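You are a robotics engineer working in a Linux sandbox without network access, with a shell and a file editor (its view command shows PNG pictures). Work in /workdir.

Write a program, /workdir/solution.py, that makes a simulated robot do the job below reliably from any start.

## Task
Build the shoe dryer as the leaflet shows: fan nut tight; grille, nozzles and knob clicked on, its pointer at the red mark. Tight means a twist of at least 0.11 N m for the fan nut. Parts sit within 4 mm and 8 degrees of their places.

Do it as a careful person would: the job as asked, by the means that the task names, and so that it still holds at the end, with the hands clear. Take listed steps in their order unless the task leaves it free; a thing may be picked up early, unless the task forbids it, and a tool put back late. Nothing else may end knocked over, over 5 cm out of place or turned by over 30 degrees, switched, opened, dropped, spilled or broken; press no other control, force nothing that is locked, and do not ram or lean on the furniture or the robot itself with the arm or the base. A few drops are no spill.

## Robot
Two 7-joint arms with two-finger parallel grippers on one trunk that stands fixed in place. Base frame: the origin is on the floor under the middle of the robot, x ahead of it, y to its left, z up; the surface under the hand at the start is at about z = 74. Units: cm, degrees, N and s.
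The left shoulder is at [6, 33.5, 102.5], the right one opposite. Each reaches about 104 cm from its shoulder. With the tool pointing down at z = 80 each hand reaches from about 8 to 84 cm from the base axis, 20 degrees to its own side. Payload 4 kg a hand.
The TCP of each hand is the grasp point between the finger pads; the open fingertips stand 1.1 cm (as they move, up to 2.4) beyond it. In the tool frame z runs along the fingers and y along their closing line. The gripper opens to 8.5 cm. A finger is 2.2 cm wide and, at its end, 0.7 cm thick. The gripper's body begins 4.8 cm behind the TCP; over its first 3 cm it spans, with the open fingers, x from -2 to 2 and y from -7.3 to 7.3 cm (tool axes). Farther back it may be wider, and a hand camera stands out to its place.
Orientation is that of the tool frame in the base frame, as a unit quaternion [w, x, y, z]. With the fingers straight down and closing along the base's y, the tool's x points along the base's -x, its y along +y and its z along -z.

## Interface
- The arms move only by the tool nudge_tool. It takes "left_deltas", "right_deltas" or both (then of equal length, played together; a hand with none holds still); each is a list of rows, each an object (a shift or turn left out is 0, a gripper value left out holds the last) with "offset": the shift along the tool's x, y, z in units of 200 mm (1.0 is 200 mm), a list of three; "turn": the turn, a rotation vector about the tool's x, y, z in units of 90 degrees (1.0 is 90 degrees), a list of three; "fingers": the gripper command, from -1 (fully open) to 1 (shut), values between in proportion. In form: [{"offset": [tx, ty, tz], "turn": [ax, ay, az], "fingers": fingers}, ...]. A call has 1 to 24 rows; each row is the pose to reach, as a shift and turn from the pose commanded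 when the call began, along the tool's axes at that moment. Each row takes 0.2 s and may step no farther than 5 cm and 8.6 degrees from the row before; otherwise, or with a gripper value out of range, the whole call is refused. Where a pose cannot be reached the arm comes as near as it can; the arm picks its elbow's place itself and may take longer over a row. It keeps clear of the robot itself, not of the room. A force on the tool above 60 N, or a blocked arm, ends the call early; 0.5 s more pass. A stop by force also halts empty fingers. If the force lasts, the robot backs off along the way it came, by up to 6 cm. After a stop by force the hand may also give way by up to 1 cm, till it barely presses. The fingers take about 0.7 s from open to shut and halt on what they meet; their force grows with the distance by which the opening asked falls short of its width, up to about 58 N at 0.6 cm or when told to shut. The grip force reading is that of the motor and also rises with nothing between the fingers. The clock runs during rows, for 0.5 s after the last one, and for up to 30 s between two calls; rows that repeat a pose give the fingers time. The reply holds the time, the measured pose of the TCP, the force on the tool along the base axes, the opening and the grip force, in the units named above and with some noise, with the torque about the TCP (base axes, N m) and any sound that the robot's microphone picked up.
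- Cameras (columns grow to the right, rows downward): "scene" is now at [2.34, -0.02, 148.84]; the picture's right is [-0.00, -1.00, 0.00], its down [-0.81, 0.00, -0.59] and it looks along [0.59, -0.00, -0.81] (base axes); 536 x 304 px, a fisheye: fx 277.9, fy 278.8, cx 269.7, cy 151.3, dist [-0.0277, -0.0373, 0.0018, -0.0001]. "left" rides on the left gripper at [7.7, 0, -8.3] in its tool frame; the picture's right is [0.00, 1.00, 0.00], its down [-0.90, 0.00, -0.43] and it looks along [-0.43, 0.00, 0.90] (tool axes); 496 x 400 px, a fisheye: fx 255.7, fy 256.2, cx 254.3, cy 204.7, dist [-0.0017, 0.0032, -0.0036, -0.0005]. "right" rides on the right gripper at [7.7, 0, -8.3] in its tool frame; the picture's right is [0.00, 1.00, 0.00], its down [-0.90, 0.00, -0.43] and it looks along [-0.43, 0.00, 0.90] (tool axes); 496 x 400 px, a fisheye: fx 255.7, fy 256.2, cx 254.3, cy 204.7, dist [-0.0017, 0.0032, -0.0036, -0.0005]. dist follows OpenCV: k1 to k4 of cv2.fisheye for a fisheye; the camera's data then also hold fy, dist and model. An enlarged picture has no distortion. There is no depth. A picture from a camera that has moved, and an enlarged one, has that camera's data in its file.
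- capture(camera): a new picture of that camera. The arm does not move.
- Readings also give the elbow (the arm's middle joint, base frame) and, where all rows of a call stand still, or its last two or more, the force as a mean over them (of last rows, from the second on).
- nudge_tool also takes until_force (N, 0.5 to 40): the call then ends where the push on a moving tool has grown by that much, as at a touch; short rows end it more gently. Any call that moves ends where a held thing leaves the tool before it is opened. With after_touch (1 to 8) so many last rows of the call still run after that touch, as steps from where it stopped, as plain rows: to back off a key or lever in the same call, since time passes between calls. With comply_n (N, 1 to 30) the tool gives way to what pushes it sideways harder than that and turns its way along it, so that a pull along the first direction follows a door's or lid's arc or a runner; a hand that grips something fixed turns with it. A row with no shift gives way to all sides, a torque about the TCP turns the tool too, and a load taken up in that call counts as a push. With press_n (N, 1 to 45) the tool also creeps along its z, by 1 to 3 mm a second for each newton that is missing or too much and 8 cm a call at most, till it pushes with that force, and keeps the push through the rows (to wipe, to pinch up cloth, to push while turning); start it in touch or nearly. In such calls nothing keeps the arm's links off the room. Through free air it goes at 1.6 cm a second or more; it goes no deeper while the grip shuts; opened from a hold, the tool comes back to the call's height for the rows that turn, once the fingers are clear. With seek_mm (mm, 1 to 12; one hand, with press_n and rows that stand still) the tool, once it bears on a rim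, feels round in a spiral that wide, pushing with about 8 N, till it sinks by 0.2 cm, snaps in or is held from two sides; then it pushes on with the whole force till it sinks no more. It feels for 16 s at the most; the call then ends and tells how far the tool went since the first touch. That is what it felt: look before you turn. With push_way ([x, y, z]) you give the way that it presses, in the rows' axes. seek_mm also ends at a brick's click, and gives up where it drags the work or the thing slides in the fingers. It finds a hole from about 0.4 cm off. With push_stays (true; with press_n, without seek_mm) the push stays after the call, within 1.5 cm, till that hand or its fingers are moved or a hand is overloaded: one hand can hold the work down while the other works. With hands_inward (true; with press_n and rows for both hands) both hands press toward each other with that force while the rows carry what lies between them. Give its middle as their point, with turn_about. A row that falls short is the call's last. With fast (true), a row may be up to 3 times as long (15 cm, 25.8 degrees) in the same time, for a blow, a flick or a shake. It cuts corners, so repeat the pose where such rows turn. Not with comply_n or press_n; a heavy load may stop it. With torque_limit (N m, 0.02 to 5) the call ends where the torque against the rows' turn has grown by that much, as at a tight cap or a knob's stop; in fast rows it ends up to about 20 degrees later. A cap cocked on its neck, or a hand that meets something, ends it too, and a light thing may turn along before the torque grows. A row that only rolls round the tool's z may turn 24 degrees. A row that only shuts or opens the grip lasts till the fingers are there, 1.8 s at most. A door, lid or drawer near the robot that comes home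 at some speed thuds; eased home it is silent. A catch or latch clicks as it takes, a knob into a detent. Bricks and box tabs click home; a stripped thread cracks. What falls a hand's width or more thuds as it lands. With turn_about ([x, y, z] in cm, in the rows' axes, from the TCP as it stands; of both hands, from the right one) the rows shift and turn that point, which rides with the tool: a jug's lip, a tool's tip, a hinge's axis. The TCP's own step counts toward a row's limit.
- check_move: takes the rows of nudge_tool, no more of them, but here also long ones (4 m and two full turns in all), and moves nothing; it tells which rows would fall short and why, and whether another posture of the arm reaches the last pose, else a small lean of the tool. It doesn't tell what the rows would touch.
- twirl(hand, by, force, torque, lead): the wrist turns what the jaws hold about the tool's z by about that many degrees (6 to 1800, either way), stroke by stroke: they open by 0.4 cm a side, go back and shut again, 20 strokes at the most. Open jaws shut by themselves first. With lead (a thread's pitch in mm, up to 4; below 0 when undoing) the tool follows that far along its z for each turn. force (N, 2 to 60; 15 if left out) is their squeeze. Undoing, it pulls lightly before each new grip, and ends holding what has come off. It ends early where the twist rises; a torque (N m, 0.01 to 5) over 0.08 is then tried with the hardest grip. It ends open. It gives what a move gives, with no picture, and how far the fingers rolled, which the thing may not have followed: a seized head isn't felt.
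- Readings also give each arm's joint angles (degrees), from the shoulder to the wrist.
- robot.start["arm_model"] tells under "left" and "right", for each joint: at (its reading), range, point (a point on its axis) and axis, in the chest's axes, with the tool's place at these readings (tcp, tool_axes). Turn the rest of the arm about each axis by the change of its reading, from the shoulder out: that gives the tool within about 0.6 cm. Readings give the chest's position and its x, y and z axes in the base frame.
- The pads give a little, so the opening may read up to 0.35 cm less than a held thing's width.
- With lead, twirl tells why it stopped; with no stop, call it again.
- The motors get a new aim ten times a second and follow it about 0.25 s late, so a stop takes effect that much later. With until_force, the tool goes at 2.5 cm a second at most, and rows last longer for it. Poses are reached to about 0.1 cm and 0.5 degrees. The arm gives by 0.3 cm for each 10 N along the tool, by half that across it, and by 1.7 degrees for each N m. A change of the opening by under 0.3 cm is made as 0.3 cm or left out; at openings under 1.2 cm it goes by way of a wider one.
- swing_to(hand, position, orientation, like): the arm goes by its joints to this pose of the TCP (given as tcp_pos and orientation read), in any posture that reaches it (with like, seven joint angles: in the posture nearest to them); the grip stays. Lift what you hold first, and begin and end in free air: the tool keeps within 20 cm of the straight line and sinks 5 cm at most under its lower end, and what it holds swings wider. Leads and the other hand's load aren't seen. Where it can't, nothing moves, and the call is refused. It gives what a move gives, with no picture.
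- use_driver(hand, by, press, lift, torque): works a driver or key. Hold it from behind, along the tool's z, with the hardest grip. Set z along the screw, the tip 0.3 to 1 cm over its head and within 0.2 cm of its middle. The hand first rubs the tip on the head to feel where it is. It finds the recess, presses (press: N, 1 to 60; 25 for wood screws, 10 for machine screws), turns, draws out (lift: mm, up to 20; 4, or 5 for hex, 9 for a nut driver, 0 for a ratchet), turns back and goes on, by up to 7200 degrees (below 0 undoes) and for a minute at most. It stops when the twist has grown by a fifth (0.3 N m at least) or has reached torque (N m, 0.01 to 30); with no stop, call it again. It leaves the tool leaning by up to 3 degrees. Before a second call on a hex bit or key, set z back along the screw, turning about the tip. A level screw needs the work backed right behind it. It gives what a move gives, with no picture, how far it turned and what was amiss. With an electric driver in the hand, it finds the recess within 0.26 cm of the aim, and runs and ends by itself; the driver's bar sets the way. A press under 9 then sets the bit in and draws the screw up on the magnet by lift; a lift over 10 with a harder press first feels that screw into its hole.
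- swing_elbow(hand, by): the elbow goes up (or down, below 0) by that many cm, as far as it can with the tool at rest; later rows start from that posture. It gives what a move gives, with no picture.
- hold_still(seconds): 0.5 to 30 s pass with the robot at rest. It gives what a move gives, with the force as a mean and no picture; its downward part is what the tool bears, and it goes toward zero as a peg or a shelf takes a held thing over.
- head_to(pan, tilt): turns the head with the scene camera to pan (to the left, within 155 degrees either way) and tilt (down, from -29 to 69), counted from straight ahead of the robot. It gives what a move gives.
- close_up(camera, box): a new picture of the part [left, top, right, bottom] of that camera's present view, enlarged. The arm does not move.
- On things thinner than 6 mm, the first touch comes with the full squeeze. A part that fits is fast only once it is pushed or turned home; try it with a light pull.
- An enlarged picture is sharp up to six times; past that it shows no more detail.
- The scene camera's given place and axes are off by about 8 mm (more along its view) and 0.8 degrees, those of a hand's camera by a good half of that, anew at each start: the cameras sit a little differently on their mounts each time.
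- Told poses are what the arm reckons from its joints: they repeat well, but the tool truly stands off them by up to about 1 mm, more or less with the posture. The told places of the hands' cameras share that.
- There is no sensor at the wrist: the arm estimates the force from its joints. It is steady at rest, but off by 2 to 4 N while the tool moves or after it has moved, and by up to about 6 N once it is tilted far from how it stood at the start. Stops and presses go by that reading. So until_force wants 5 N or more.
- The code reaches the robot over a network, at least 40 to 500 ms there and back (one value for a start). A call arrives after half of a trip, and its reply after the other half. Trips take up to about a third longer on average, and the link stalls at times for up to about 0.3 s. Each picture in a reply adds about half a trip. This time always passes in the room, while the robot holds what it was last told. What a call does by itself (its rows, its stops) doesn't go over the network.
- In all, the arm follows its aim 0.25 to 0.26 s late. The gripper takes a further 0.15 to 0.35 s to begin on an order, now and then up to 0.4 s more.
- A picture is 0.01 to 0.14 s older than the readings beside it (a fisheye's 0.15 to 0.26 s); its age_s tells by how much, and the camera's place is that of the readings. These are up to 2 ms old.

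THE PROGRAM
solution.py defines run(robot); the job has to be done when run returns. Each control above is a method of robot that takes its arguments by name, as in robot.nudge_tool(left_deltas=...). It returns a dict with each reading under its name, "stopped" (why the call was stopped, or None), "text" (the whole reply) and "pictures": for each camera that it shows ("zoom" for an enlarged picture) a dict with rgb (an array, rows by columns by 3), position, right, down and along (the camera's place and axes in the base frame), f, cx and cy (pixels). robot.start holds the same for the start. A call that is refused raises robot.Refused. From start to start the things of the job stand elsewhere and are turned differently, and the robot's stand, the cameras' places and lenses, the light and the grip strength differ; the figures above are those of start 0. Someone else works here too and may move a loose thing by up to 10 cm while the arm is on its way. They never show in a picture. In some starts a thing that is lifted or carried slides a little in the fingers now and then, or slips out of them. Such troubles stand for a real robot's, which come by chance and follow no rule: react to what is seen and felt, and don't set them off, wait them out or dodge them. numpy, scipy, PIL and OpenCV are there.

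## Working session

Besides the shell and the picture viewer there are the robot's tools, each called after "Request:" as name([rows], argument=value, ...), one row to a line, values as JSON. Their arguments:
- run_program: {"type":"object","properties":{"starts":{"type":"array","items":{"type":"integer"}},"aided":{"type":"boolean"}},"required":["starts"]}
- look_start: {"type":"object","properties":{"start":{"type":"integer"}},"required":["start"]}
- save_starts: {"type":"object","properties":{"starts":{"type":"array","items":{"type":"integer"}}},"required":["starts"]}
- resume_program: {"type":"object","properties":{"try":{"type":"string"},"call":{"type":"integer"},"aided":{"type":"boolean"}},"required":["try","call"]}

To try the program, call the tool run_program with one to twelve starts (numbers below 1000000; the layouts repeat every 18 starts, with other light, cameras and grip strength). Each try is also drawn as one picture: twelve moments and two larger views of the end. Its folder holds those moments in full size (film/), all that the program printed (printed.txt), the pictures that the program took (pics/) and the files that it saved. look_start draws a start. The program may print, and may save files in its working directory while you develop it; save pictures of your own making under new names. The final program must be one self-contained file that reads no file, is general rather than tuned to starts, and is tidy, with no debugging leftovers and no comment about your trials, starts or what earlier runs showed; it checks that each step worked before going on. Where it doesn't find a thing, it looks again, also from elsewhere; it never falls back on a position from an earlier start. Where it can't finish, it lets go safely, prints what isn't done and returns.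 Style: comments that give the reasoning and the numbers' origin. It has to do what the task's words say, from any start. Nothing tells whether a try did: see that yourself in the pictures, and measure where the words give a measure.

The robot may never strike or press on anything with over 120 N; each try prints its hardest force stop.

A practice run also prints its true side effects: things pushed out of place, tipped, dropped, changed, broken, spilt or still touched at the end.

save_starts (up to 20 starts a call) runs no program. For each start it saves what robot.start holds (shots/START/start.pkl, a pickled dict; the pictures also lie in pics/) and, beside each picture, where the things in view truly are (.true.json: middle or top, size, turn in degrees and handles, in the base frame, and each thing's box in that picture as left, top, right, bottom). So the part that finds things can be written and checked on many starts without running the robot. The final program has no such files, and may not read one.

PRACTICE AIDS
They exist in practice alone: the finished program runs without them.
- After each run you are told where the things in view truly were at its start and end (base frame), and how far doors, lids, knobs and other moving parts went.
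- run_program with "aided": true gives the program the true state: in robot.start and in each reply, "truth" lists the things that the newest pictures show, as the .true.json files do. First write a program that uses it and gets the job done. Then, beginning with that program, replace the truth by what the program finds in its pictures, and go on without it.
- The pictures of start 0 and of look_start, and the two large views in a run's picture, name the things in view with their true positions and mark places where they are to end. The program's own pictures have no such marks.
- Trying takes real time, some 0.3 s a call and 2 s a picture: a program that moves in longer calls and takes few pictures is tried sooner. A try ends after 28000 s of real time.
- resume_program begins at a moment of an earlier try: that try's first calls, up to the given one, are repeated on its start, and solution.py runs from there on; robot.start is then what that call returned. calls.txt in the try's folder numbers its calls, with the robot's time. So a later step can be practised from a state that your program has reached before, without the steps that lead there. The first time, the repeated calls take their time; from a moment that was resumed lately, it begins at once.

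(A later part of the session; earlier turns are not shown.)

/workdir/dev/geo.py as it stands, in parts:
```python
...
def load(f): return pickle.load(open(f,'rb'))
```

Request:
run_program(starts=[2,3,5,6,7,8,10,11,12,13,14,16], aided=true)

```text
start 2: the program ran to its end; ended at 100 s after 51 calls; force stops 0; side effects: none; picture: runs/013_start2/film.png
truly, at the start (base frame, cm): fan wheel middle [55.9, -19.5, 76.3], turned 153.0 degrees; dust filter middle [44.5, -21.0, 75.9], turned -90.0 degrees; scent cartridge middle [27.1, -16.9, 77.4], turned 139.0 degrees; lint strainer middle [37.5, 24.0, 75.6], turned -90.0 degrees; long air pipe middle [57.5, 45.0, 81.9], turned -90.0 degrees; lint strainer middle [37.5, 31.0, 75.6], turned -90.0 degrees; long air pipe middle [57.5, 31.0, 81.9], turned -90.0 degrees; lint strainer middle [37.5, 38.0, 75.6], turned -90.0 degrees; short air pipe middle [57.5, 24.0, 79.4], turned -90.0 degrees; lint strainer middle [37.5, 45.0, 75.6], turned -90.0 degrees; short air pipe middle [57.5, 38.0, 79.4], turned -90.0 degrees; fan nut middle [37.7, -32.1, 75.5], turned 24.0 degrees; fan grille middle [55.5, -34.5, 76.7], turned -90.0 degrees; timer knob middle [33.2, -39.8, 75.9], turned 26.0 degrees; blue shoe nozzle middle [47.0, 24.0, 78.0], turned -90.0 degrees; blue shoe nozzle middle [47.0, 39.0, 78.0], turned -90.0 degrees
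truly, at the end (base frame, cm): fan wheel middle [55.9, -19.5, 76.3], turned 153.0 degrees; dust filter middle [44.5, -21.0, 75.9], turned -90.0 degrees; scent cartridge middle [27.1, -16.9, 77.4], turned 139.0 degrees; lint strainer middle [37.5, 24.0, 75.6], turned -90.0 degrees; long air pipe middle [57.5, 45.0, 81.9], turned -90.0 degrees; lint strainer middle [37.5, 31.0, 75.6], turned -90.0 degrees; long air pipe middle [57.5, 31.0, 81.9], turned -90.0 degrees; lint strainer middle [37.5, 38.0, 75.6], turned -90.0 degrees; short air pipe middle [57.5, 24.0, 79.4], turned -90.0 degrees; lint strainer middle [37.5, 45.0, 75.6], turned -90.0 degrees; short air pipe middle [57.5, 38.0, 79.4], turned -90.0 degrees; fan nut middle [37.7, -32.1, 75.5], turned 24.0 degrees; fan grille middle [55.5, -34.5, 76.7], turned -90.0 degrees; timer knob middle [33.2, -39.8, 75.9], turned 26.0 degrees; blue shoe nozzle middle [47.0, 24.0, 78.0], turned -90.0 degrees; blue shoe nozzle middle [47.0, 39.0, 78.0], turned -90.0 degrees

start 3: the program ran to its end; ended at 86 s after 50 calls; force stops 0; side effects: none; picture: runs/013_start3/film.png
truly, at the start (base frame, cm): fan wheel middle [68.7, -15.5, 76.3], turned -179.0 degrees; dust filter middle [54.5, -16.0, 75.9], turned -90.0 degrees; scent cartridge middle [42.2, -13.0, 77.4], turned 142.0 degrees; lint strainer middle [47.5, 29.0, 75.6], turned -90.0 degrees; long air pipe middle [67.5, 50.0, 81.9], turned -90.0 degrees; lint strainer middle [47.5, 36.0, 75.6], turned -90.0 degrees; long air pipe middle [67.5, 36.0, 81.9], turned -90.0 degrees; lint strainer middle [47.5, 43.0, 75.6], turned -90.0 degrees; short air pipe middle [67.5, 29.0, 79.4], turned -90.0 degrees; lint strainer middle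 [47.5, 50.0, 75.6], turned -90.0 degrees; short air pipe middle [67.5, 43.0, 79.4], turned -90.0 degrees; fan nut middle [57.2, -25.7, 75.5], turned -116.0 degrees; fan grille middle [65.5, -29.5, 76.7], turned -90.0 degrees; timer knob middle [48.7, -33.0, 75.9], turned 151.0 degrees; blue shoe nozzle middle [57.0, 29.0, 78.0], turned -90.0 degrees; blue shoe nozzle middle [57.0, 44.0, 78.0], turned -90.0 degrees
truly, at the end (base frame, cm): fan wheel middle [68.7, -15.5, 76.3], turned -179.0 degrees; dust filter middle [54.5, -16.0, 75.9], turned -90.0 degrees; scent cartridge middle [42.2, -13.0, 77.4], turned 142.0 degrees; lint strainer middle [47.5, 29.0, 75.6], turned -90.0 degrees; long air pipe middle [67.5, 50.0, 81.9], turned -90.0 degrees; lint strainer middle [47.5, 36.0, 75.6], turned -90.0 degrees; long air pipe middle [67.5, 36.0, 81.9], turned -90.0 degrees; lint strainer middle [47.5, 43.0, 75.6], turned -90.0 degrees; short air pipe middle [67.5, 29.0, 79.4], turned -90.0 degrees; lint strainer middle [47.5, 50.0, 75.6], turned -90.0 degrees; short air pipe middle [67.5, 43.0, 79.4], turned -90.0 degrees; fan nut middle [57.2, -25.7, 75.5], turned -116.0 degrees; fan grille middle [65.5, -29.5, 76.7], turned -90.0 degrees; timer knob middle [48.7, -33.0, 75.9], turned 151.0 degrees; blue shoe nozzle middle [57.0, 29.0, 78.0], turned -90.0 degrees; blue shoe nozzle middle [57.0, 44.0, 78.0], turned -90.0 degrees

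start 5: the program ran to its end; ended at 92 s after 50 calls; force stops 0; side effects: none; picture: runs/013_start5/film.png
truly, at the start (base frame, cm): fan wheel middle [56.5, -20.5, 76.3], turned -90.0 degrees; dust filter middle [43.0, -20.4, 75.9], turned -180.0 degrees; scent cartridge middle [32.1, -17.5, 77.4], turned 36.0 degrees; lint strainer middle [31.4, 46.1, 75.6], turned 157.0 degrees; long air pipe middle [60.2, 46.6, 81.9], turned -51.0 degrees; lint strainer middle [37.5, 31.0, 75.6], turned -90.0 degrees; long air pipe middle [57.5, 31.0, 81.9], turned -90.0 degrees; lint strainer middle [37.5, 38.0, 75.6], turned -90.0 degrees; short air pipe middle [57.5, 24.0, 79.4], turned -90.0 degrees; lint strainer middle [37.5, 45.0, 75.6], turned -90.0 degrees; short air pipe middle [57.5, 38.0, 79.4], turned -90.0 degrees; fan nut middle [46.5, -29.3, 75.5], turned 164.0 degrees; fan grille middle [55.5, -34.5, 76.7], turned -90.0 degrees; timer knob middle [38.5, -38.1, 75.9], turned -25.0 degrees; blue shoe nozzle middle [47.0, 24.0, 78.0], turned -90.0 degrees; blue shoe nozzle middle [47.0, 39.0, 78.0], turned -90.0 degrees
truly, at the end (base frame, cm): fan wheel middle [56.5, -20.5, 76.3], turned -90.0 degrees; dust filter middle [43.0, -20.4, 75.9], turned -180.0 degrees; scent cartridge middle [32.1, -17.5, 77.4], turned 36.0 degrees; lint strainer middle [31.4, 46.1, 75.6], turned 157.0 degrees; long air pipe middle [60.2, 46.6, 81.9], turned -51.0 degrees; lint strainer middle [37.5, 31.0, 75.6], turned -90.0 degrees; long air pipe middle [57.5, 31.0, 81.9], turned -90.0 degrees; lint strainer middle [37.5, 38.0, 75.6], turned -90.0 degrees; short air pipe middle [57.5, 24.0, 79.4], turned -90.0 degrees; lint strainer middle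 [37.5, 45.0, 75.6], turned -90.0 degrees; short air pipe middle [57.5, 38.0, 79.4], turned -90.0 degrees; fan nut middle [46.5, -29.3, 75.5], turned 164.0 degrees; fan grille middle [55.5, -34.5, 76.7], turned -90.0 degrees; timer knob middle [38.5, -38.1, 75.9], turned -25.0 degrees; blue shoe nozzle middle [47.0, 24.0, 78.0], turned -90.0 degrees; blue shoe nozzle middle [47.0, 39.0, 78.0], turned -90.0 degrees

start 6: the program ran to its end; ended at 88 s after 50 calls; force stops 0; side effects: none; picture: runs/013_start6/film.png
truly, at the start (base frame, cm): fan wheel middle [57.6, -23.4, 76.3], turned -173.0 degrees; dust filter middle [44.5, -26.0, 75.9], turned -90.0 degrees; scent cartridge middle [32.0, -38.1, 77.4], turned 8.0 degrees; lint strainer middle [37.5, 19.0, 75.6], turned -90.0 degrees; long air pipe middle [57.5, 40.0, 81.9], turned -90.0 degrees; lint strainer middle [37.5, 26.0, 75.6], turned -90.0 degrees; long air pipe middle [57.5, 26.0, 81.9], turned -90.0 degrees; lint strainer middle [37.5, 33.0, 75.6], turned -90.0 degrees; short air pipe middle [57.5, 19.0, 79.4], turned -90.0 degrees; lint strainer middle [37.5, 40.0, 75.6], turned -90.0 degrees; short air pipe middle [57.5, 33.0, 79.4], turned -90.0 degrees; fan nut middle [28.1, -31.2, 75.5], turned 131.0 degrees; fan grille middle [53.3, -38.2, 76.7], turned 13.0 degrees; timer knob middle [36.2, -46.6, 75.9], turned 76.0 degrees; blue shoe nozzle middle [47.0, 19.0, 78.0], turned -90.0 degrees; blue shoe nozzle middle [47.0, 34.0, 78.0], turned -90.0 degrees
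truly, at the end (base frame, cm): fan wheel middle [57.6, -23.4, 76.3], turned -173.0 degrees; dust filter middle [44.5, -26.0, 75.9], turned -90.0 degrees; scent cartridge middle [32.0, -38.1, 77.4], turned 8.0 degrees; lint strainer middle [37.5, 19.0, 75.6], turned -90.0 degrees; long air pipe middle [57.5, 40.0, 81.9], turned -90.0 degrees; lint strainer middle [37.5, 26.0, 75.6], turned -90.0 degrees; long air pipe middle [57.5, 26.0, 81.9], turned -90.0 degrees; lint strainer middle [37.5, 33.0, 75.6], turned -90.0 degrees; short air pipe middle [57.5, 19.0, 79.4], turned -90.0 degrees; lint strainer middle [37.5, 40.0, 75.6], turned -90.0 degrees; short air pipe middle [57.5, 33.0, 79.4], turned -90.0 degrees; fan nut middle [28.1, -31.2, 75.5], turned 131.0 degrees; fan grille middle [53.3, -38.2, 76.7], turned 13.0 degrees; timer knob middle [36.2, -46.6, 75.9], turned 76.0 degrees; blue shoe nozzle middle [47.0, 19.0, 78.0], turned -90.0 degrees; blue shoe nozzle middle [47.0, 34.0, 78.0], turned -90.0 degrees

start 7: the program ran to its end; ended at 95 s after 50 calls; force stops 0; side effects: none; picture: runs/013_start7/film.png
truly, at the start (base frame, cm): fan wheel middle [58.2, -35.8, 76.3], turned -34.0 degrees; dust filter middle [34.1, -44.4, 75.9], turned -78.0 degrees; scent cartridge middle [33.3, -32.1, 77.4], turned 82.0 degrees; lint strainer middle [42.5, 9.0, 75.6], turned -90.0 degrees; long air pipe middle [62.5, 30.0, 81.9], turned -90.0 degrees; lint strainer middle [42.5, 16.0, 75.6], turned -90.0 degrees; long air pipe middle [62.5, 16.0, 81.9], turned -90.0 degrees; lint strainer middle [42.5, 23.0, 75.6], turned -90.0 degrees; short air pipe middle [62.5, 9.0, 79.4], turned -90.0 degrees; lint strainer middle [42.5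, 30.0, 75.6], turned -90.0 degrees; short air pipe middle [62.5, 23.0, 79.4], turned -90.0 degrees; fan nut middle [47.0, -33.7, 75.5], turned -144.0 degrees; fan grille middle [60.5, -49.5, 76.7], turned -90.0 degrees; timer knob middle [42.9, -51.9, 75.9], turned 39.0 degrees; blue shoe nozzle middle [52.0, 9.0, 78.0], turned -90.0 degrees; blue shoe nozzle middle [52.0, 24.0, 78.0], turned -90.0 degrees
truly, at the end (base frame, cm): fan wheel middle [58.2, -35.8, 76.3], turned -34.0 degrees; dust filter middle [34.1, -44.4, 75.9], turned -78.0 degrees; scent cartridge middle [33.3, -32.1, 77.4], turned 82.0 degrees; lint strainer middle [42.5, 9.0, 75.6], turned -90.0 degrees; long air pipe middle [62.5, 30.0, 81.9], turned -90.0 degrees; lint strainer middle [42.5, 16.0, 75.6], turned -90.0 degrees; long air pipe middle [62.5, 16.0, 81.9], turned -90.0 degrees; lint strainer middle [42.5, 23.0, 75.6], turned -90.0 degrees; short air pipe middle [62.5, 9.0, 79.4], turned -90.0 degrees; lint strainer middle [42.5, 30.0, 75.6], turned -90.0 degrees; short air pipe middle [62.5, 23.0, 79.4], turned -90.0 degrees; fan nut middle [47.0, -33.7, 75.5], turned -144.0 degrees; fan grille middle [60.5, -49.5, 76.7], turned -90.0 degrees; timer knob middle [42.9, -51.9, 75.9], turned 39.0 degrees; blue shoe nozzle middle [52.0, 9.0, 78.0], turned -90.0 degrees; blue shoe nozzle middle [52.0, 24.0, 78.0], turned -90.0 degrees

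start 8: the program ran to its end; ended at 97 s after 50 calls; force stops 0; side effects: none; picture: runs/013_start8/film.png
truly, at the start (base frame, cm): fan wheel middle [61.5, -30.5, 76.3], turned -90.0 degrees; dust filter middle [34.8, -42.7, 75.9], turned 50.0 degrees; scent cartridge middle [46.1, -36.7, 77.4], turned 54.0 degrees; lint strainer middle [42.5, 14.0, 75.6], turned -90.0 degrees; long air pipe middle [65.9, 35.2, 81.9], turned 43.0 degrees; lint strainer middle [42.5, 21.0, 75.6], turned -90.0 degrees; long air pipe middle [62.5, 21.0, 81.9], turned -90.0 degrees; lint strainer middle [42.5, 28.0, 75.6], turned -90.0 degrees; short air pipe middle [62.5, 14.0, 79.4], turned -90.0 degrees; lint strainer middle [42.5, 35.0, 75.6], turned -90.0 degrees; short air pipe middle [62.5, 28.0, 79.4], turned -90.0 degrees; fan nut middle [50.9, -30.1, 75.5], turned 170.0 degrees; fan grille middle [60.5, -44.5, 76.7], turned -90.0 degrees; timer knob middle [49.5, -45.7, 75.9], turned -83.0 degrees; blue shoe nozzle middle [52.0, 14.0, 78.0], turned -90.0 degrees; blue shoe nozzle middle [52.0, 29.0, 78.0], turned -90.0 degrees
truly, at the end (base frame, cm): fan wheel middle [61.5, -30.5, 76.3], turned -90.0 degrees; dust filter middle [34.8, -42.7, 75.9], turned 50.0 degrees; scent cartridge middle [46.1, -36.7, 77.4], turned 54.0 degrees; lint strainer middle [42.5, 14.0, 75.6], turned -90.0 degrees; long air pipe middle [65.9, 35.2, 81.9], turned 43.0 degrees; lint strainer middle [42.5, 21.0, 75.6], turned -90.0 degrees; long air pipe middle [62.5, 21.0, 81.9], turned -90.0 degrees; lint strainer middle [42.5, 28.0, 75.6], turned -90.0 degrees; short air pipe middle [62.5, 14.0, 79.4], turned -90.0 degrees; lint strainer middle [42.5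, 35.0, 75.6], turned -90.0 degrees; short air pipe middle [62.5, 28.0, 79.4], turned -90.0 degrees; fan nut middle [50.9, -30.1, 75.5], turned 170.0 degrees; fan grille middle [60.5, -44.5, 76.7], turned -90.0 degrees; timer knob middle [49.5, -45.7, 75.9], turned -83.0 degrees; blue shoe nozzle middle [52.0, 14.0, 78.0], turned -90.0 degrees; blue shoe nozzle middle [52.0, 29.0, 78.0], turned -90.0 degrees

start 10: the program ran to its end; ended at 86 s after 50 calls; force stops 0; side effects: none; picture: runs/013_start10/film.png
truly, at the start (base frame, cm): fan wheel middle [61.5, -30.5, 76.3], turned -90.0 degrees; dust filter middle [38.5, -45.0, 75.9], turned -47.0 degrees; scent cartridge middle [51.3, -25.7, 77.4], turned 169.0 degrees; lint strainer middle [42.5, 14.0, 75.6], turned -90.0 degrees; long air pipe middle [67.7, 37.1, 81.9], turned 81.0 degrees; lint strainer middle [42.5, 21.0, 75.6], turned -90.0 degrees; long air pipe middle [62.5, 21.0, 81.9], turned -90.0 degrees; lint strainer middle [42.5, 28.0, 75.6], turned -90.0 degrees; short air pipe middle [62.5, 14.0, 79.4], turned -90.0 degrees; lint strainer middle [43.3, 37.2, 75.6], turned -64.0 degrees; short air pipe middle [62.5, 28.0, 79.4], turned -90.0 degrees; fan nut middle [32.5, -35.9, 75.5], turned 135.0 degrees; fan grille middle [60.5, -44.5, 76.7], turned -90.0 degrees; timer knob middle [54.2, -31.0, 75.9], turned 72.0 degrees; blue shoe nozzle middle [52.0, 14.0, 78.0], turned -90.0 degrees; blue shoe nozzle middle [52.0, 29.0, 78.0], turned -90.0 degrees
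truly, at the end (base frame, cm): fan wheel middle [61.5, -30.5, 76.3], turned -90.0 degrees; dust filter middle [38.5, -45.0, 75.9], turned -47.0 degrees; scent cartridge middle [51.3, -25.7, 77.4], turned 169.0 degrees; lint strainer middle [42.5, 14.0, 75.6], turned -90.0 degrees; long air pipe middle [67.7, 37.1, 81.9], turned 81.0 degrees; lint strainer middle [42.5, 21.0, 75.6], turned -90.0 degrees; long air pipe middle [62.5, 21.0, 81.9], turned -90.0 degrees; lint strainer middle [42.5, 28.0, 75.6], turned -90.0 degrees; short air pipe middle [62.5, 14.0, 79.4], turned -90.0 degrees; lint strainer middle [43.3, 37.2, 75.6], turned -64.0 degrees; short air pipe middle [62.5, 28.0, 79.4], turned -90.0 degrees; fan nut middle [32.5, -35.9, 75.5], turned 135.0 degrees; fan grille middle [60.5, -44.5, 76.7], turned -90.0 degrees; timer knob middle [54.2, -31.0, 75.9], turned 72.0 degrees; blue shoe nozzle middle [52.0, 14.0, 78.0], turned -90.0 degrees; blue shoe nozzle middle [52.0, 29.0, 78.0], turned -90.0 degrees

start 11: the program ran to its end; ended at 91 s after 50 calls; force stops 0; side effects: none; picture: runs/013_start11/film.png
truly, at the start (base frame, cm): fan wheel middle [57.2, -29.2, 76.3], turned -116.0 degrees; dust filter middle [42.7, -47.3, 75.9], turned -95.0 degrees; scent cartridge middle [46.0, -40.0, 77.4], turned 1.0 degrees; lint strainer middle [47.5, 14.0, 75.6], turned -90.0 degrees; long air pipe middle [67.5, 35.0, 81.9], turned -90.0 degrees; lint strainer middle [47.5, 21.0, 75.6], turned -90.0 degrees; long air pipe middle [67.5, 21.0, 81.9], turned -90.0 degrees; lint strainer middle [47.5, 28.0, 75.6], turned -90.0 degrees; short air pipe middle [67.5, 14.0, 79.4], turned -90.0 degrees; lint strainer middle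 [47.5, 35.0, 75.6], turned -90.0 degrees; short air pipe middle [67.5, 28.0, 79.4], turned -90.0 degrees; fan nut middle [42.7, -33.0, 75.5], turned -168.0 degrees; fan grille middle [66.6, -41.8, 76.7], turned -172.0 degrees; timer knob middle [52.8, -39.3, 75.9], turned 133.0 degrees; blue shoe nozzle middle [57.0, 14.0, 78.0], turned -90.0 degrees; blue shoe nozzle middle [57.0, 29.0, 78.0], turned -90.0 degrees
truly, at the end (base frame, cm): fan wheel middle [57.2, -29.2, 76.3], turned -116.0 degrees; dust filter middle [42.7, -47.3, 75.9], turned -95.0 degrees; scent cartridge middle [46.0, -40.0, 77.4], turned 1.0 degrees; lint strainer middle [47.5, 14.0, 75.6], turned -90.0 degrees; long air pipe middle [67.5, 35.0, 81.9], turned -90.0 degrees; lint strainer middle [47.5, 21.0, 75.6], turned -90.0 degrees; long air pipe middle [67.5, 21.0, 81.9], turned -90.0 degrees; lint strainer middle [47.5, 28.0, 75.6], turned -90.0 degrees; short air pipe middle [67.5, 14.0, 79.4], turned -90.0 degrees; lint strainer middle [47.5, 35.0, 75.6], turned -90.0 degrees; short air pipe middle [67.5, 28.0, 79.4], turned -90.0 degrees; fan nut middle [42.7, -33.0, 75.5], turned -168.0 degrees; fan grille middle [66.6, -41.8, 76.7], turned -172.0 degrees; timer knob middle [52.8, -39.3, 75.9], turned 133.0 degrees; blue shoe nozzle middle [57.0, 14.0, 78.0], turned -90.0 degrees; blue shoe nozzle middle [57.0, 29.0, 78.0], turned -90.0 degrees

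start 12: the program ran to its end; ended at 110 s after 50 calls; force stops 0; side effects: none; picture: runs/013_start12/film.png
truly, at the start (base frame, cm): fan wheel middle [55.3, -26.0, 76.3], turned 33.0 degrees; dust filter middle [27.8, -25.4, 75.9], turned 54.0 degrees; scent cartridge middle [36.0, -34.9, 77.4], turned 14.0 degrees; lint strainer middle [37.5, 19.0, 75.6], turned -90.0 degrees; long air pipe middle [54.1, 42.6, 81.9], turned 58.0 degrees; lint strainer middle [61.0, 42.5, 75.6], turned 117.0 degrees; long air pipe middle [57.5, 26.0, 81.9], turned -90.0 degrees; lint strainer middle [37.5, 33.0, 75.6], turned -90.0 degrees; short air pipe middle [57.5, 19.0, 79.4], turned -90.0 degrees; lint strainer middle [39.8, 42.1, 75.6], turned -99.0 degrees; short air pipe middle [57.5, 33.0, 79.4], turned -90.0 degrees; fan nut middle [37.8, -41.0, 75.5], turned -145.0 degrees; fan grille middle [55.5, -39.5, 76.7], turned -90.0 degrees; timer knob middle [46.4, -46.2, 75.9], turned 174.0 degrees; blue shoe nozzle middle [47.0, 19.0, 78.0], turned -90.0 degrees; blue shoe nozzle middle [47.0, 34.0, 78.0], turned -90.0 degrees
truly, at the end (base frame, cm): fan wheel middle [55.3, -26.0, 76.3], turned 33.0 degrees; dust filter middle [27.8, -25.4, 75.9], turned 54.0 degrees; scent cartridge middle [36.0, -34.9, 77.4], turned 14.0 degrees; lint strainer middle [37.5, 19.0, 75.6], turned -90.0 degrees; long air pipe middle [54.1, 42.6, 81.9], turned 58.0 degrees; lint strainer middle [61.0, 42.5, 75.6], turned 117.0 degrees; long air pipe middle [57.5, 26.0, 81.9], turned -90.0 degrees; lint strainer middle [37.5, 33.0, 75.6], turned -90.0 degrees; short air pipe middle [57.5, 19.0, 79.4], turned -90.0 degrees; lint strainer middle [39.8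, 42.1, 75.6], turned -99.0 degrees; short air pipe middle [57.5, 33.0, 79.4], turned -90.0 degrees; fan nut middle [37.8, -41.0, 75.5], turned -145.0 degrees; fan grille middle [55.5, -39.5, 76.7], turned -90.0 degrees; timer knob middle [46.4, -46.2, 75.9], turned 174.0 degrees; blue shoe nozzle middle [47.0, 19.0, 78.0], turned -90.0 degrees; blue shoe nozzle middle [47.0, 34.0, 78.0], turned -90.0 degrees

start 13: the program ran to its end; ended at 99 s after 50 calls; force stops 0; side effects: none; picture: runs/013_start13/film.png
truly, at the start (base frame, cm): fan wheel middle [57.0, -19.4, 76.3], turned 95.0 degrees; dust filter middle [28.0, -27.6, 75.9], turned -114.0 degrees; scent cartridge middle [31.1, -16.0, 77.4], turned -27.0 degrees; lint strainer middle [37.5, 24.0, 75.6], turned -90.0 degrees; long air pipe middle [53.6, 46.4, 81.9], turned 81.0 degrees; lint strainer middle [37.5, 31.0, 75.6], turned -90.0 degrees; long air pipe middle [57.5, 31.0, 81.9], turned -90.0 degrees; lint strainer middle [37.5, 38.0, 75.6], turned -90.0 degrees; short air pipe middle [57.5, 24.0, 79.4], turned -90.0 degrees; lint strainer middle [37.3, 46.9, 75.6], turned -1.0 degrees; short air pipe middle [67.9, 47.1, 75.8], turned -87.0 degrees; fan nut middle [37.5, -37.8, 75.5], turned -80.0 degrees; fan grille middle [54.1, -37.6, 76.7], turned 68.0 degrees; timer knob middle [37.4, -31.9, 75.9], turned -82.0 degrees; blue shoe nozzle middle [47.0, 24.0, 78.0], turned -90.0 degrees; blue shoe nozzle middle [47.0, 39.0, 78.0], turned -90.0 degrees
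truly, at the end (base frame, cm): fan wheel middle [57.0, -19.4, 76.3], turned 95.0 degrees; dust filter middle [28.0, -27.6, 75.9], turned -114.0 degrees; scent cartridge middle [31.1, -16.0, 77.4], turned -27.0 degrees; lint strainer middle [37.5, 24.0, 75.6], turned -90.0 degrees; long air pipe middle [53.6, 46.4, 81.9], turned 81.0 degrees; lint strainer middle [37.5, 31.0, 75.6], turned -90.0 degrees; long air pipe middle [57.5, 31.0, 81.9], turned -90.0 degrees; lint strainer middle [37.5, 38.0, 75.6], turned -90.0 degrees; short air pipe middle [57.5, 24.0, 79.4], turned -90.0 degrees; lint strainer middle [37.3, 46.9, 75.6], turned -1.0 degrees; short air pipe middle [67.9, 47.1, 75.8], turned -87.0 degrees; fan nut middle [37.5, -37.8, 75.5], turned -80.0 degrees; fan grille middle [54.1, -37.6, 76.7], turned 68.0 degrees; timer knob middle [37.4, -31.9, 75.9], turned -82.0 degrees; blue shoe nozzle middle [47.0, 24.0, 78.0], turned -90.0 degrees; blue shoe nozzle middle [47.0, 39.0, 78.0], turned -90.0 degrees

start 14: the program ran to its end; ended at 96 s after 50 calls; force stops 0; side effects: none; picture: runs/013_start14/film.png
truly, at the start (base frame, cm): fan wheel middle [56.5, -25.5, 76.3], turned -90.0 degrees; dust filter middle [33.4, -38.9, 75.9], turned -40.0 degrees; scent cartridge middle [48.6, -23.9, 77.4], turned 130.0 degrees; lint strainer middle [37.5, 19.0, 75.6], turned -90.0 degrees; long air pipe middle [62.6, 42.4, 81.9], turned 1.0 degrees; lint strainer middle [37.5, 26.0, 75.6], turned -90.0 degrees; long air pipe middle [57.5, 26.0, 81.9], turned -90.0 degrees; lint strainer middle [37.5, 33.0, 75.6], turned -90.0 degrees; short air pipe middle [57.5, 19.0, 79.4], turned -90.0 degrees; lint strainer middle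 [37.5, 40.0, 75.6], turned -90.0 degrees; short air pipe middle [53.9, 42.6, 79.4], turned -166.0 degrees; fan nut middle [35.2, -21.0, 75.5], turned 11.0 degrees; fan grille middle [56.3, -40.2, 76.7], turned -105.0 degrees; timer knob middle [41.9, -28.0, 75.9], turned -102.0 degrees; blue shoe nozzle middle [47.0, 19.0, 78.0], turned -90.0 degrees; blue shoe nozzle middle [47.0, 34.0, 78.0], turned -90.0 degrees
truly, at the end (base frame, cm): fan wheel middle [56.5, -25.5, 76.3], turned -90.0 degrees; dust filter middle [33.4, -38.9, 75.9], turned -40.0 degrees; scent cartridge middle [48.6, -23.9, 77.4], turned 130.0 degrees; lint strainer middle [37.5, 19.0, 75.6], turned -90.0 degrees; long air pipe middle [62.6, 42.4, 81.9], turned 1.0 degrees; lint strainer middle [37.5, 26.0, 75.6], turned -90.0 degrees; long air pipe middle [57.5, 26.0, 81.9], turned -90.0 degrees; lint strainer middle [37.5, 33.0, 75.6], turned -90.0 degrees; short air pipe middle [57.5, 19.0, 79.4], turned -90.0 degrees; lint strainer middle [37.5, 40.0, 75.6], turned -90.0 degrees; short air pipe middle [53.9, 42.6, 79.4], turned -166.0 degrees; fan nut middle [35.2, -21.0, 75.5], turned 11.0 degrees; fan grille middle [56.3, -40.2, 76.7], turned -105.0 degrees; timer knob middle [41.9, -28.0, 75.9], turned -102.0 degrees; blue shoe nozzle middle [47.0, 19.0, 78.0], turned -90.0 degrees; blue shoe nozzle middle [47.0, 34.0, 78.0], turned -90.0 degrees

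start 16: the program ran to its end; ended at 87 s after 50 calls; force stops 0; side effects: none; picture: runs/013_start16/film.png
truly, at the start (base frame, cm): fan wheel middle [61.5, -35.5, 76.3], turned -90.0 degrees; dust filter middle [47.9, -39.6, 75.9], turned 77.0 degrees; scent cartridge middle [34.9, -37.8, 77.4], turned -122.0 degrees; lint strainer middle [42.5, 9.0, 75.6], turned -90.0 degrees; long air pipe middle [62.5, 30.0, 81.9], turned -90.0 degrees; lint strainer middle [42.5, 16.0, 75.6], turned -90.0 degrees; long air pipe middle [62.5, 16.0, 81.9], turned -90.0 degrees; lint strainer middle [42.5, 23.0, 75.6], turned -90.0 degrees; short air pipe middle [62.5, 9.0, 79.4], turned -90.0 degrees; lint strainer middle [38.1, 31.1, 75.6], turned -113.0 degrees; short air pipe middle [62.5, 23.0, 79.4], turned -90.0 degrees; fan nut middle [34.4, -46.8, 75.5], turned -45.0 degrees; fan grille middle [60.5, -49.5, 76.7], turned -90.0 degrees; timer knob middle [47.4, -56.4, 75.9], turned -116.0 degrees; blue shoe nozzle middle [52.0, 9.0, 78.0], turned -90.0 degrees; blue shoe nozzle middle [52.0, 24.0, 78.0], turned -90.0 degrees
truly, at the end (base frame, cm): fan wheel middle [61.5, -35.5, 76.3], turned -90.0 degrees; dust filter middle [47.9, -39.6, 75.9], turned 77.0 degrees; scent cartridge middle [34.9, -37.8, 77.4], turned -122.0 degrees; lint strainer middle [42.5, 9.0, 75.6], turned -90.0 degrees; long air pipe middle [62.5, 30.0, 81.9], turned -90.0 degrees; lint strainer middle [42.5, 16.0, 75.6], turned -90.0 degrees; long air pipe middle [62.5, 16.0, 81.9], turned -90.0 degrees; lint strainer middle [42.5, 23.0, 75.6], turned -90.0 degrees; short air pipe middle [62.5, 9.0, 79.4], turned -90.0 degrees; lint strainer middle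 [38.1, 31.1, 75.6], turned -113.0 degrees; short air pipe middle [62.5, 23.0, 79.4], turned -90.0 degrees; fan nut middle [34.4, -46.8, 75.5], turned -45.0 degrees; fan grille middle [60.5, -49.5, 76.7], turned -90.0 degrees; timer knob middle [47.4, -56.4, 75.9], turned -116.0 degrees; blue shoe nozzle middle [52.0, 9.0, 78.0], turned -90.0 degrees; blue shoe nozzle middle [52.0, 24.0, 78.0], turned -90.0 degrees
```

```bash
cd /workdir; cut -c1-150 runs/013_start6/log.txt | sed -n '1,12p'; python3 - <<'E'
import pickle,cv2,numpy as np,glob
ims=[]
for s in (2,3,5,6,7,8,10,11,12,13,14,16):
    d=pickle.load(open(f'runs/013_start{s}/data.pkl','rb'));ims.append(d['leaflet']['rgb'])
print([i.shape for i in ims], d['left_sur0']['rgb'].shape,d['left_sur0']['f'],d['left_cal0']['rgb'].shape,d['left_cal0']['f'],d['left_cal0'].keys())
h=min(i.shape[0] for i in ims);w=min(i.shape[1] for i in ims)
M=np.vstack([np.hstack([i[:h,:w] for i in ims[k*4:k*4+4]]) for k in range(3)]);cv2.imwrite('/tmp/m.png',cv2.resize(M[...,::-1],None,fx=.85,fy=.85,interpolation=cv2.INTER_AREA))
d=pickle.load(open(f'runs/013_start13/data.pkl','rb'))
ims=[cv2.resize(d[k]['rgb'],(480,390)) for k in ['left_sur0','left_sur1','left_sur2','left_sur3','right_sur0','right_sur1','right_sur2','right_sur3','left_cal0','left_cal1','left_cal3','left_cal4']]
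M=np.vstack([np.hstack(ims[k*4:k*4+4]) for k in range(3)]);cv2.imwrite('/tmp/m2.png',M[...,::-1])
E
```

```text
park left 7.6 [ 28.  48. 106.] [37.4, -14.9, 57.5, 110.3, 12.6, 78.2, -3.3] [-34.  -6.   0. 109.  -0.  76.  14.] None
park right 16.4 [ 27.9 -48.  105.9] [-42.3, -5.2, -6.7, 109.0, -0.8, 76.3, 15.8] [-34.  -6.   0. 110.  -0.  76.  14.] None
cal0 left 24.7 [ 52.5  -1.7 101.6] [47.1, 40.1, 24.0, 55.7, -15.3, 87.0, 147.0] [ 37.  40.   0.  54.  -0.  86. 137.] None
cal1 left 28.3 [45.5 -1.4 96.2] [80.0, 42.6, 54.5, 77.8, -15.9, 72.7, 54.6] [52. 35.  0. 75. 19. 74. 27.] None
cal2 left 32.1 [47.8  1.3 96.1] [58.2, 46.1, 62.8, 77.0, -53.5, 92.8, -1.4] [ 27.  36.   0.  75. -18.  74. -27.] None
cal3 left 35.6 [ 49.3  -5.5 101.9] [69.5, 55.2, 83.4, 56.7, -57.1, 103.6, -106.3] [  42.   40.    0.   54.    0.   86. -137.] None
cal4 left 40.4 [42.4  3.4 89.7] [76.5, 26.7, 51.6, 117.6, -47.0, 32.7, 45.5] [ 39.  21.   0. 116.  -0.  23.   0.] None
sur0 left 43.0 [ 60.2  15.6 107.2] [39.5, 43.8, 59.1, 49.9, -37.2, 101.2, 20.5] [18. 38.  0. 48. -0. 95. -0.] None
sur1 left 45.4 [ 60.1  41.8 107.3] [16.9, 42.0, 64.3, 56.4, -38.0, 99.8, 24.3] [-9. 34.  0. 55. -0. 91.  1.] None
sur2 left 48.0 [ 36.1  41.4 107.1] [73.9, 10.8, 104.3, 102.9, -10.4, 79.8, 17.4] [-14.   0.   0. 102.   0.  78.  -1.] None
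sur3 left 50.3 [ 36.3  16.  107.4] [97.7, 21.0, 94.2, 97.4, -21.2, 84.6, 28.8] [30.  6.  0. 95. -0. 79.  0.] None
park left 53.1 [ 28.  48. 106.] [92.3, 10.0, 139.6, 110.2, -6.7, 77.3, 29.2] [-34.  -6.   0. 109.  -0.  76.  14.] None
[(536, 536, 3), (536, 536, 3), (536, 536, 3), (536, 536, 3), (536, 536, 3), (536, 536, 3), (536, 536, 3), (536, 536, 3), (536, 536, 3), (536, 536, 3), (536, 536, 3), (536, 536, 3)] (496, 496, 3) 257.9 (496, 496, 3) 292.5 dict_keys(['position', 'right', 'down', 'along', 'f', 'cx', 'cy', 'age_s', 'rgb', 'truth', 'side', 'tool', 'width'])
```

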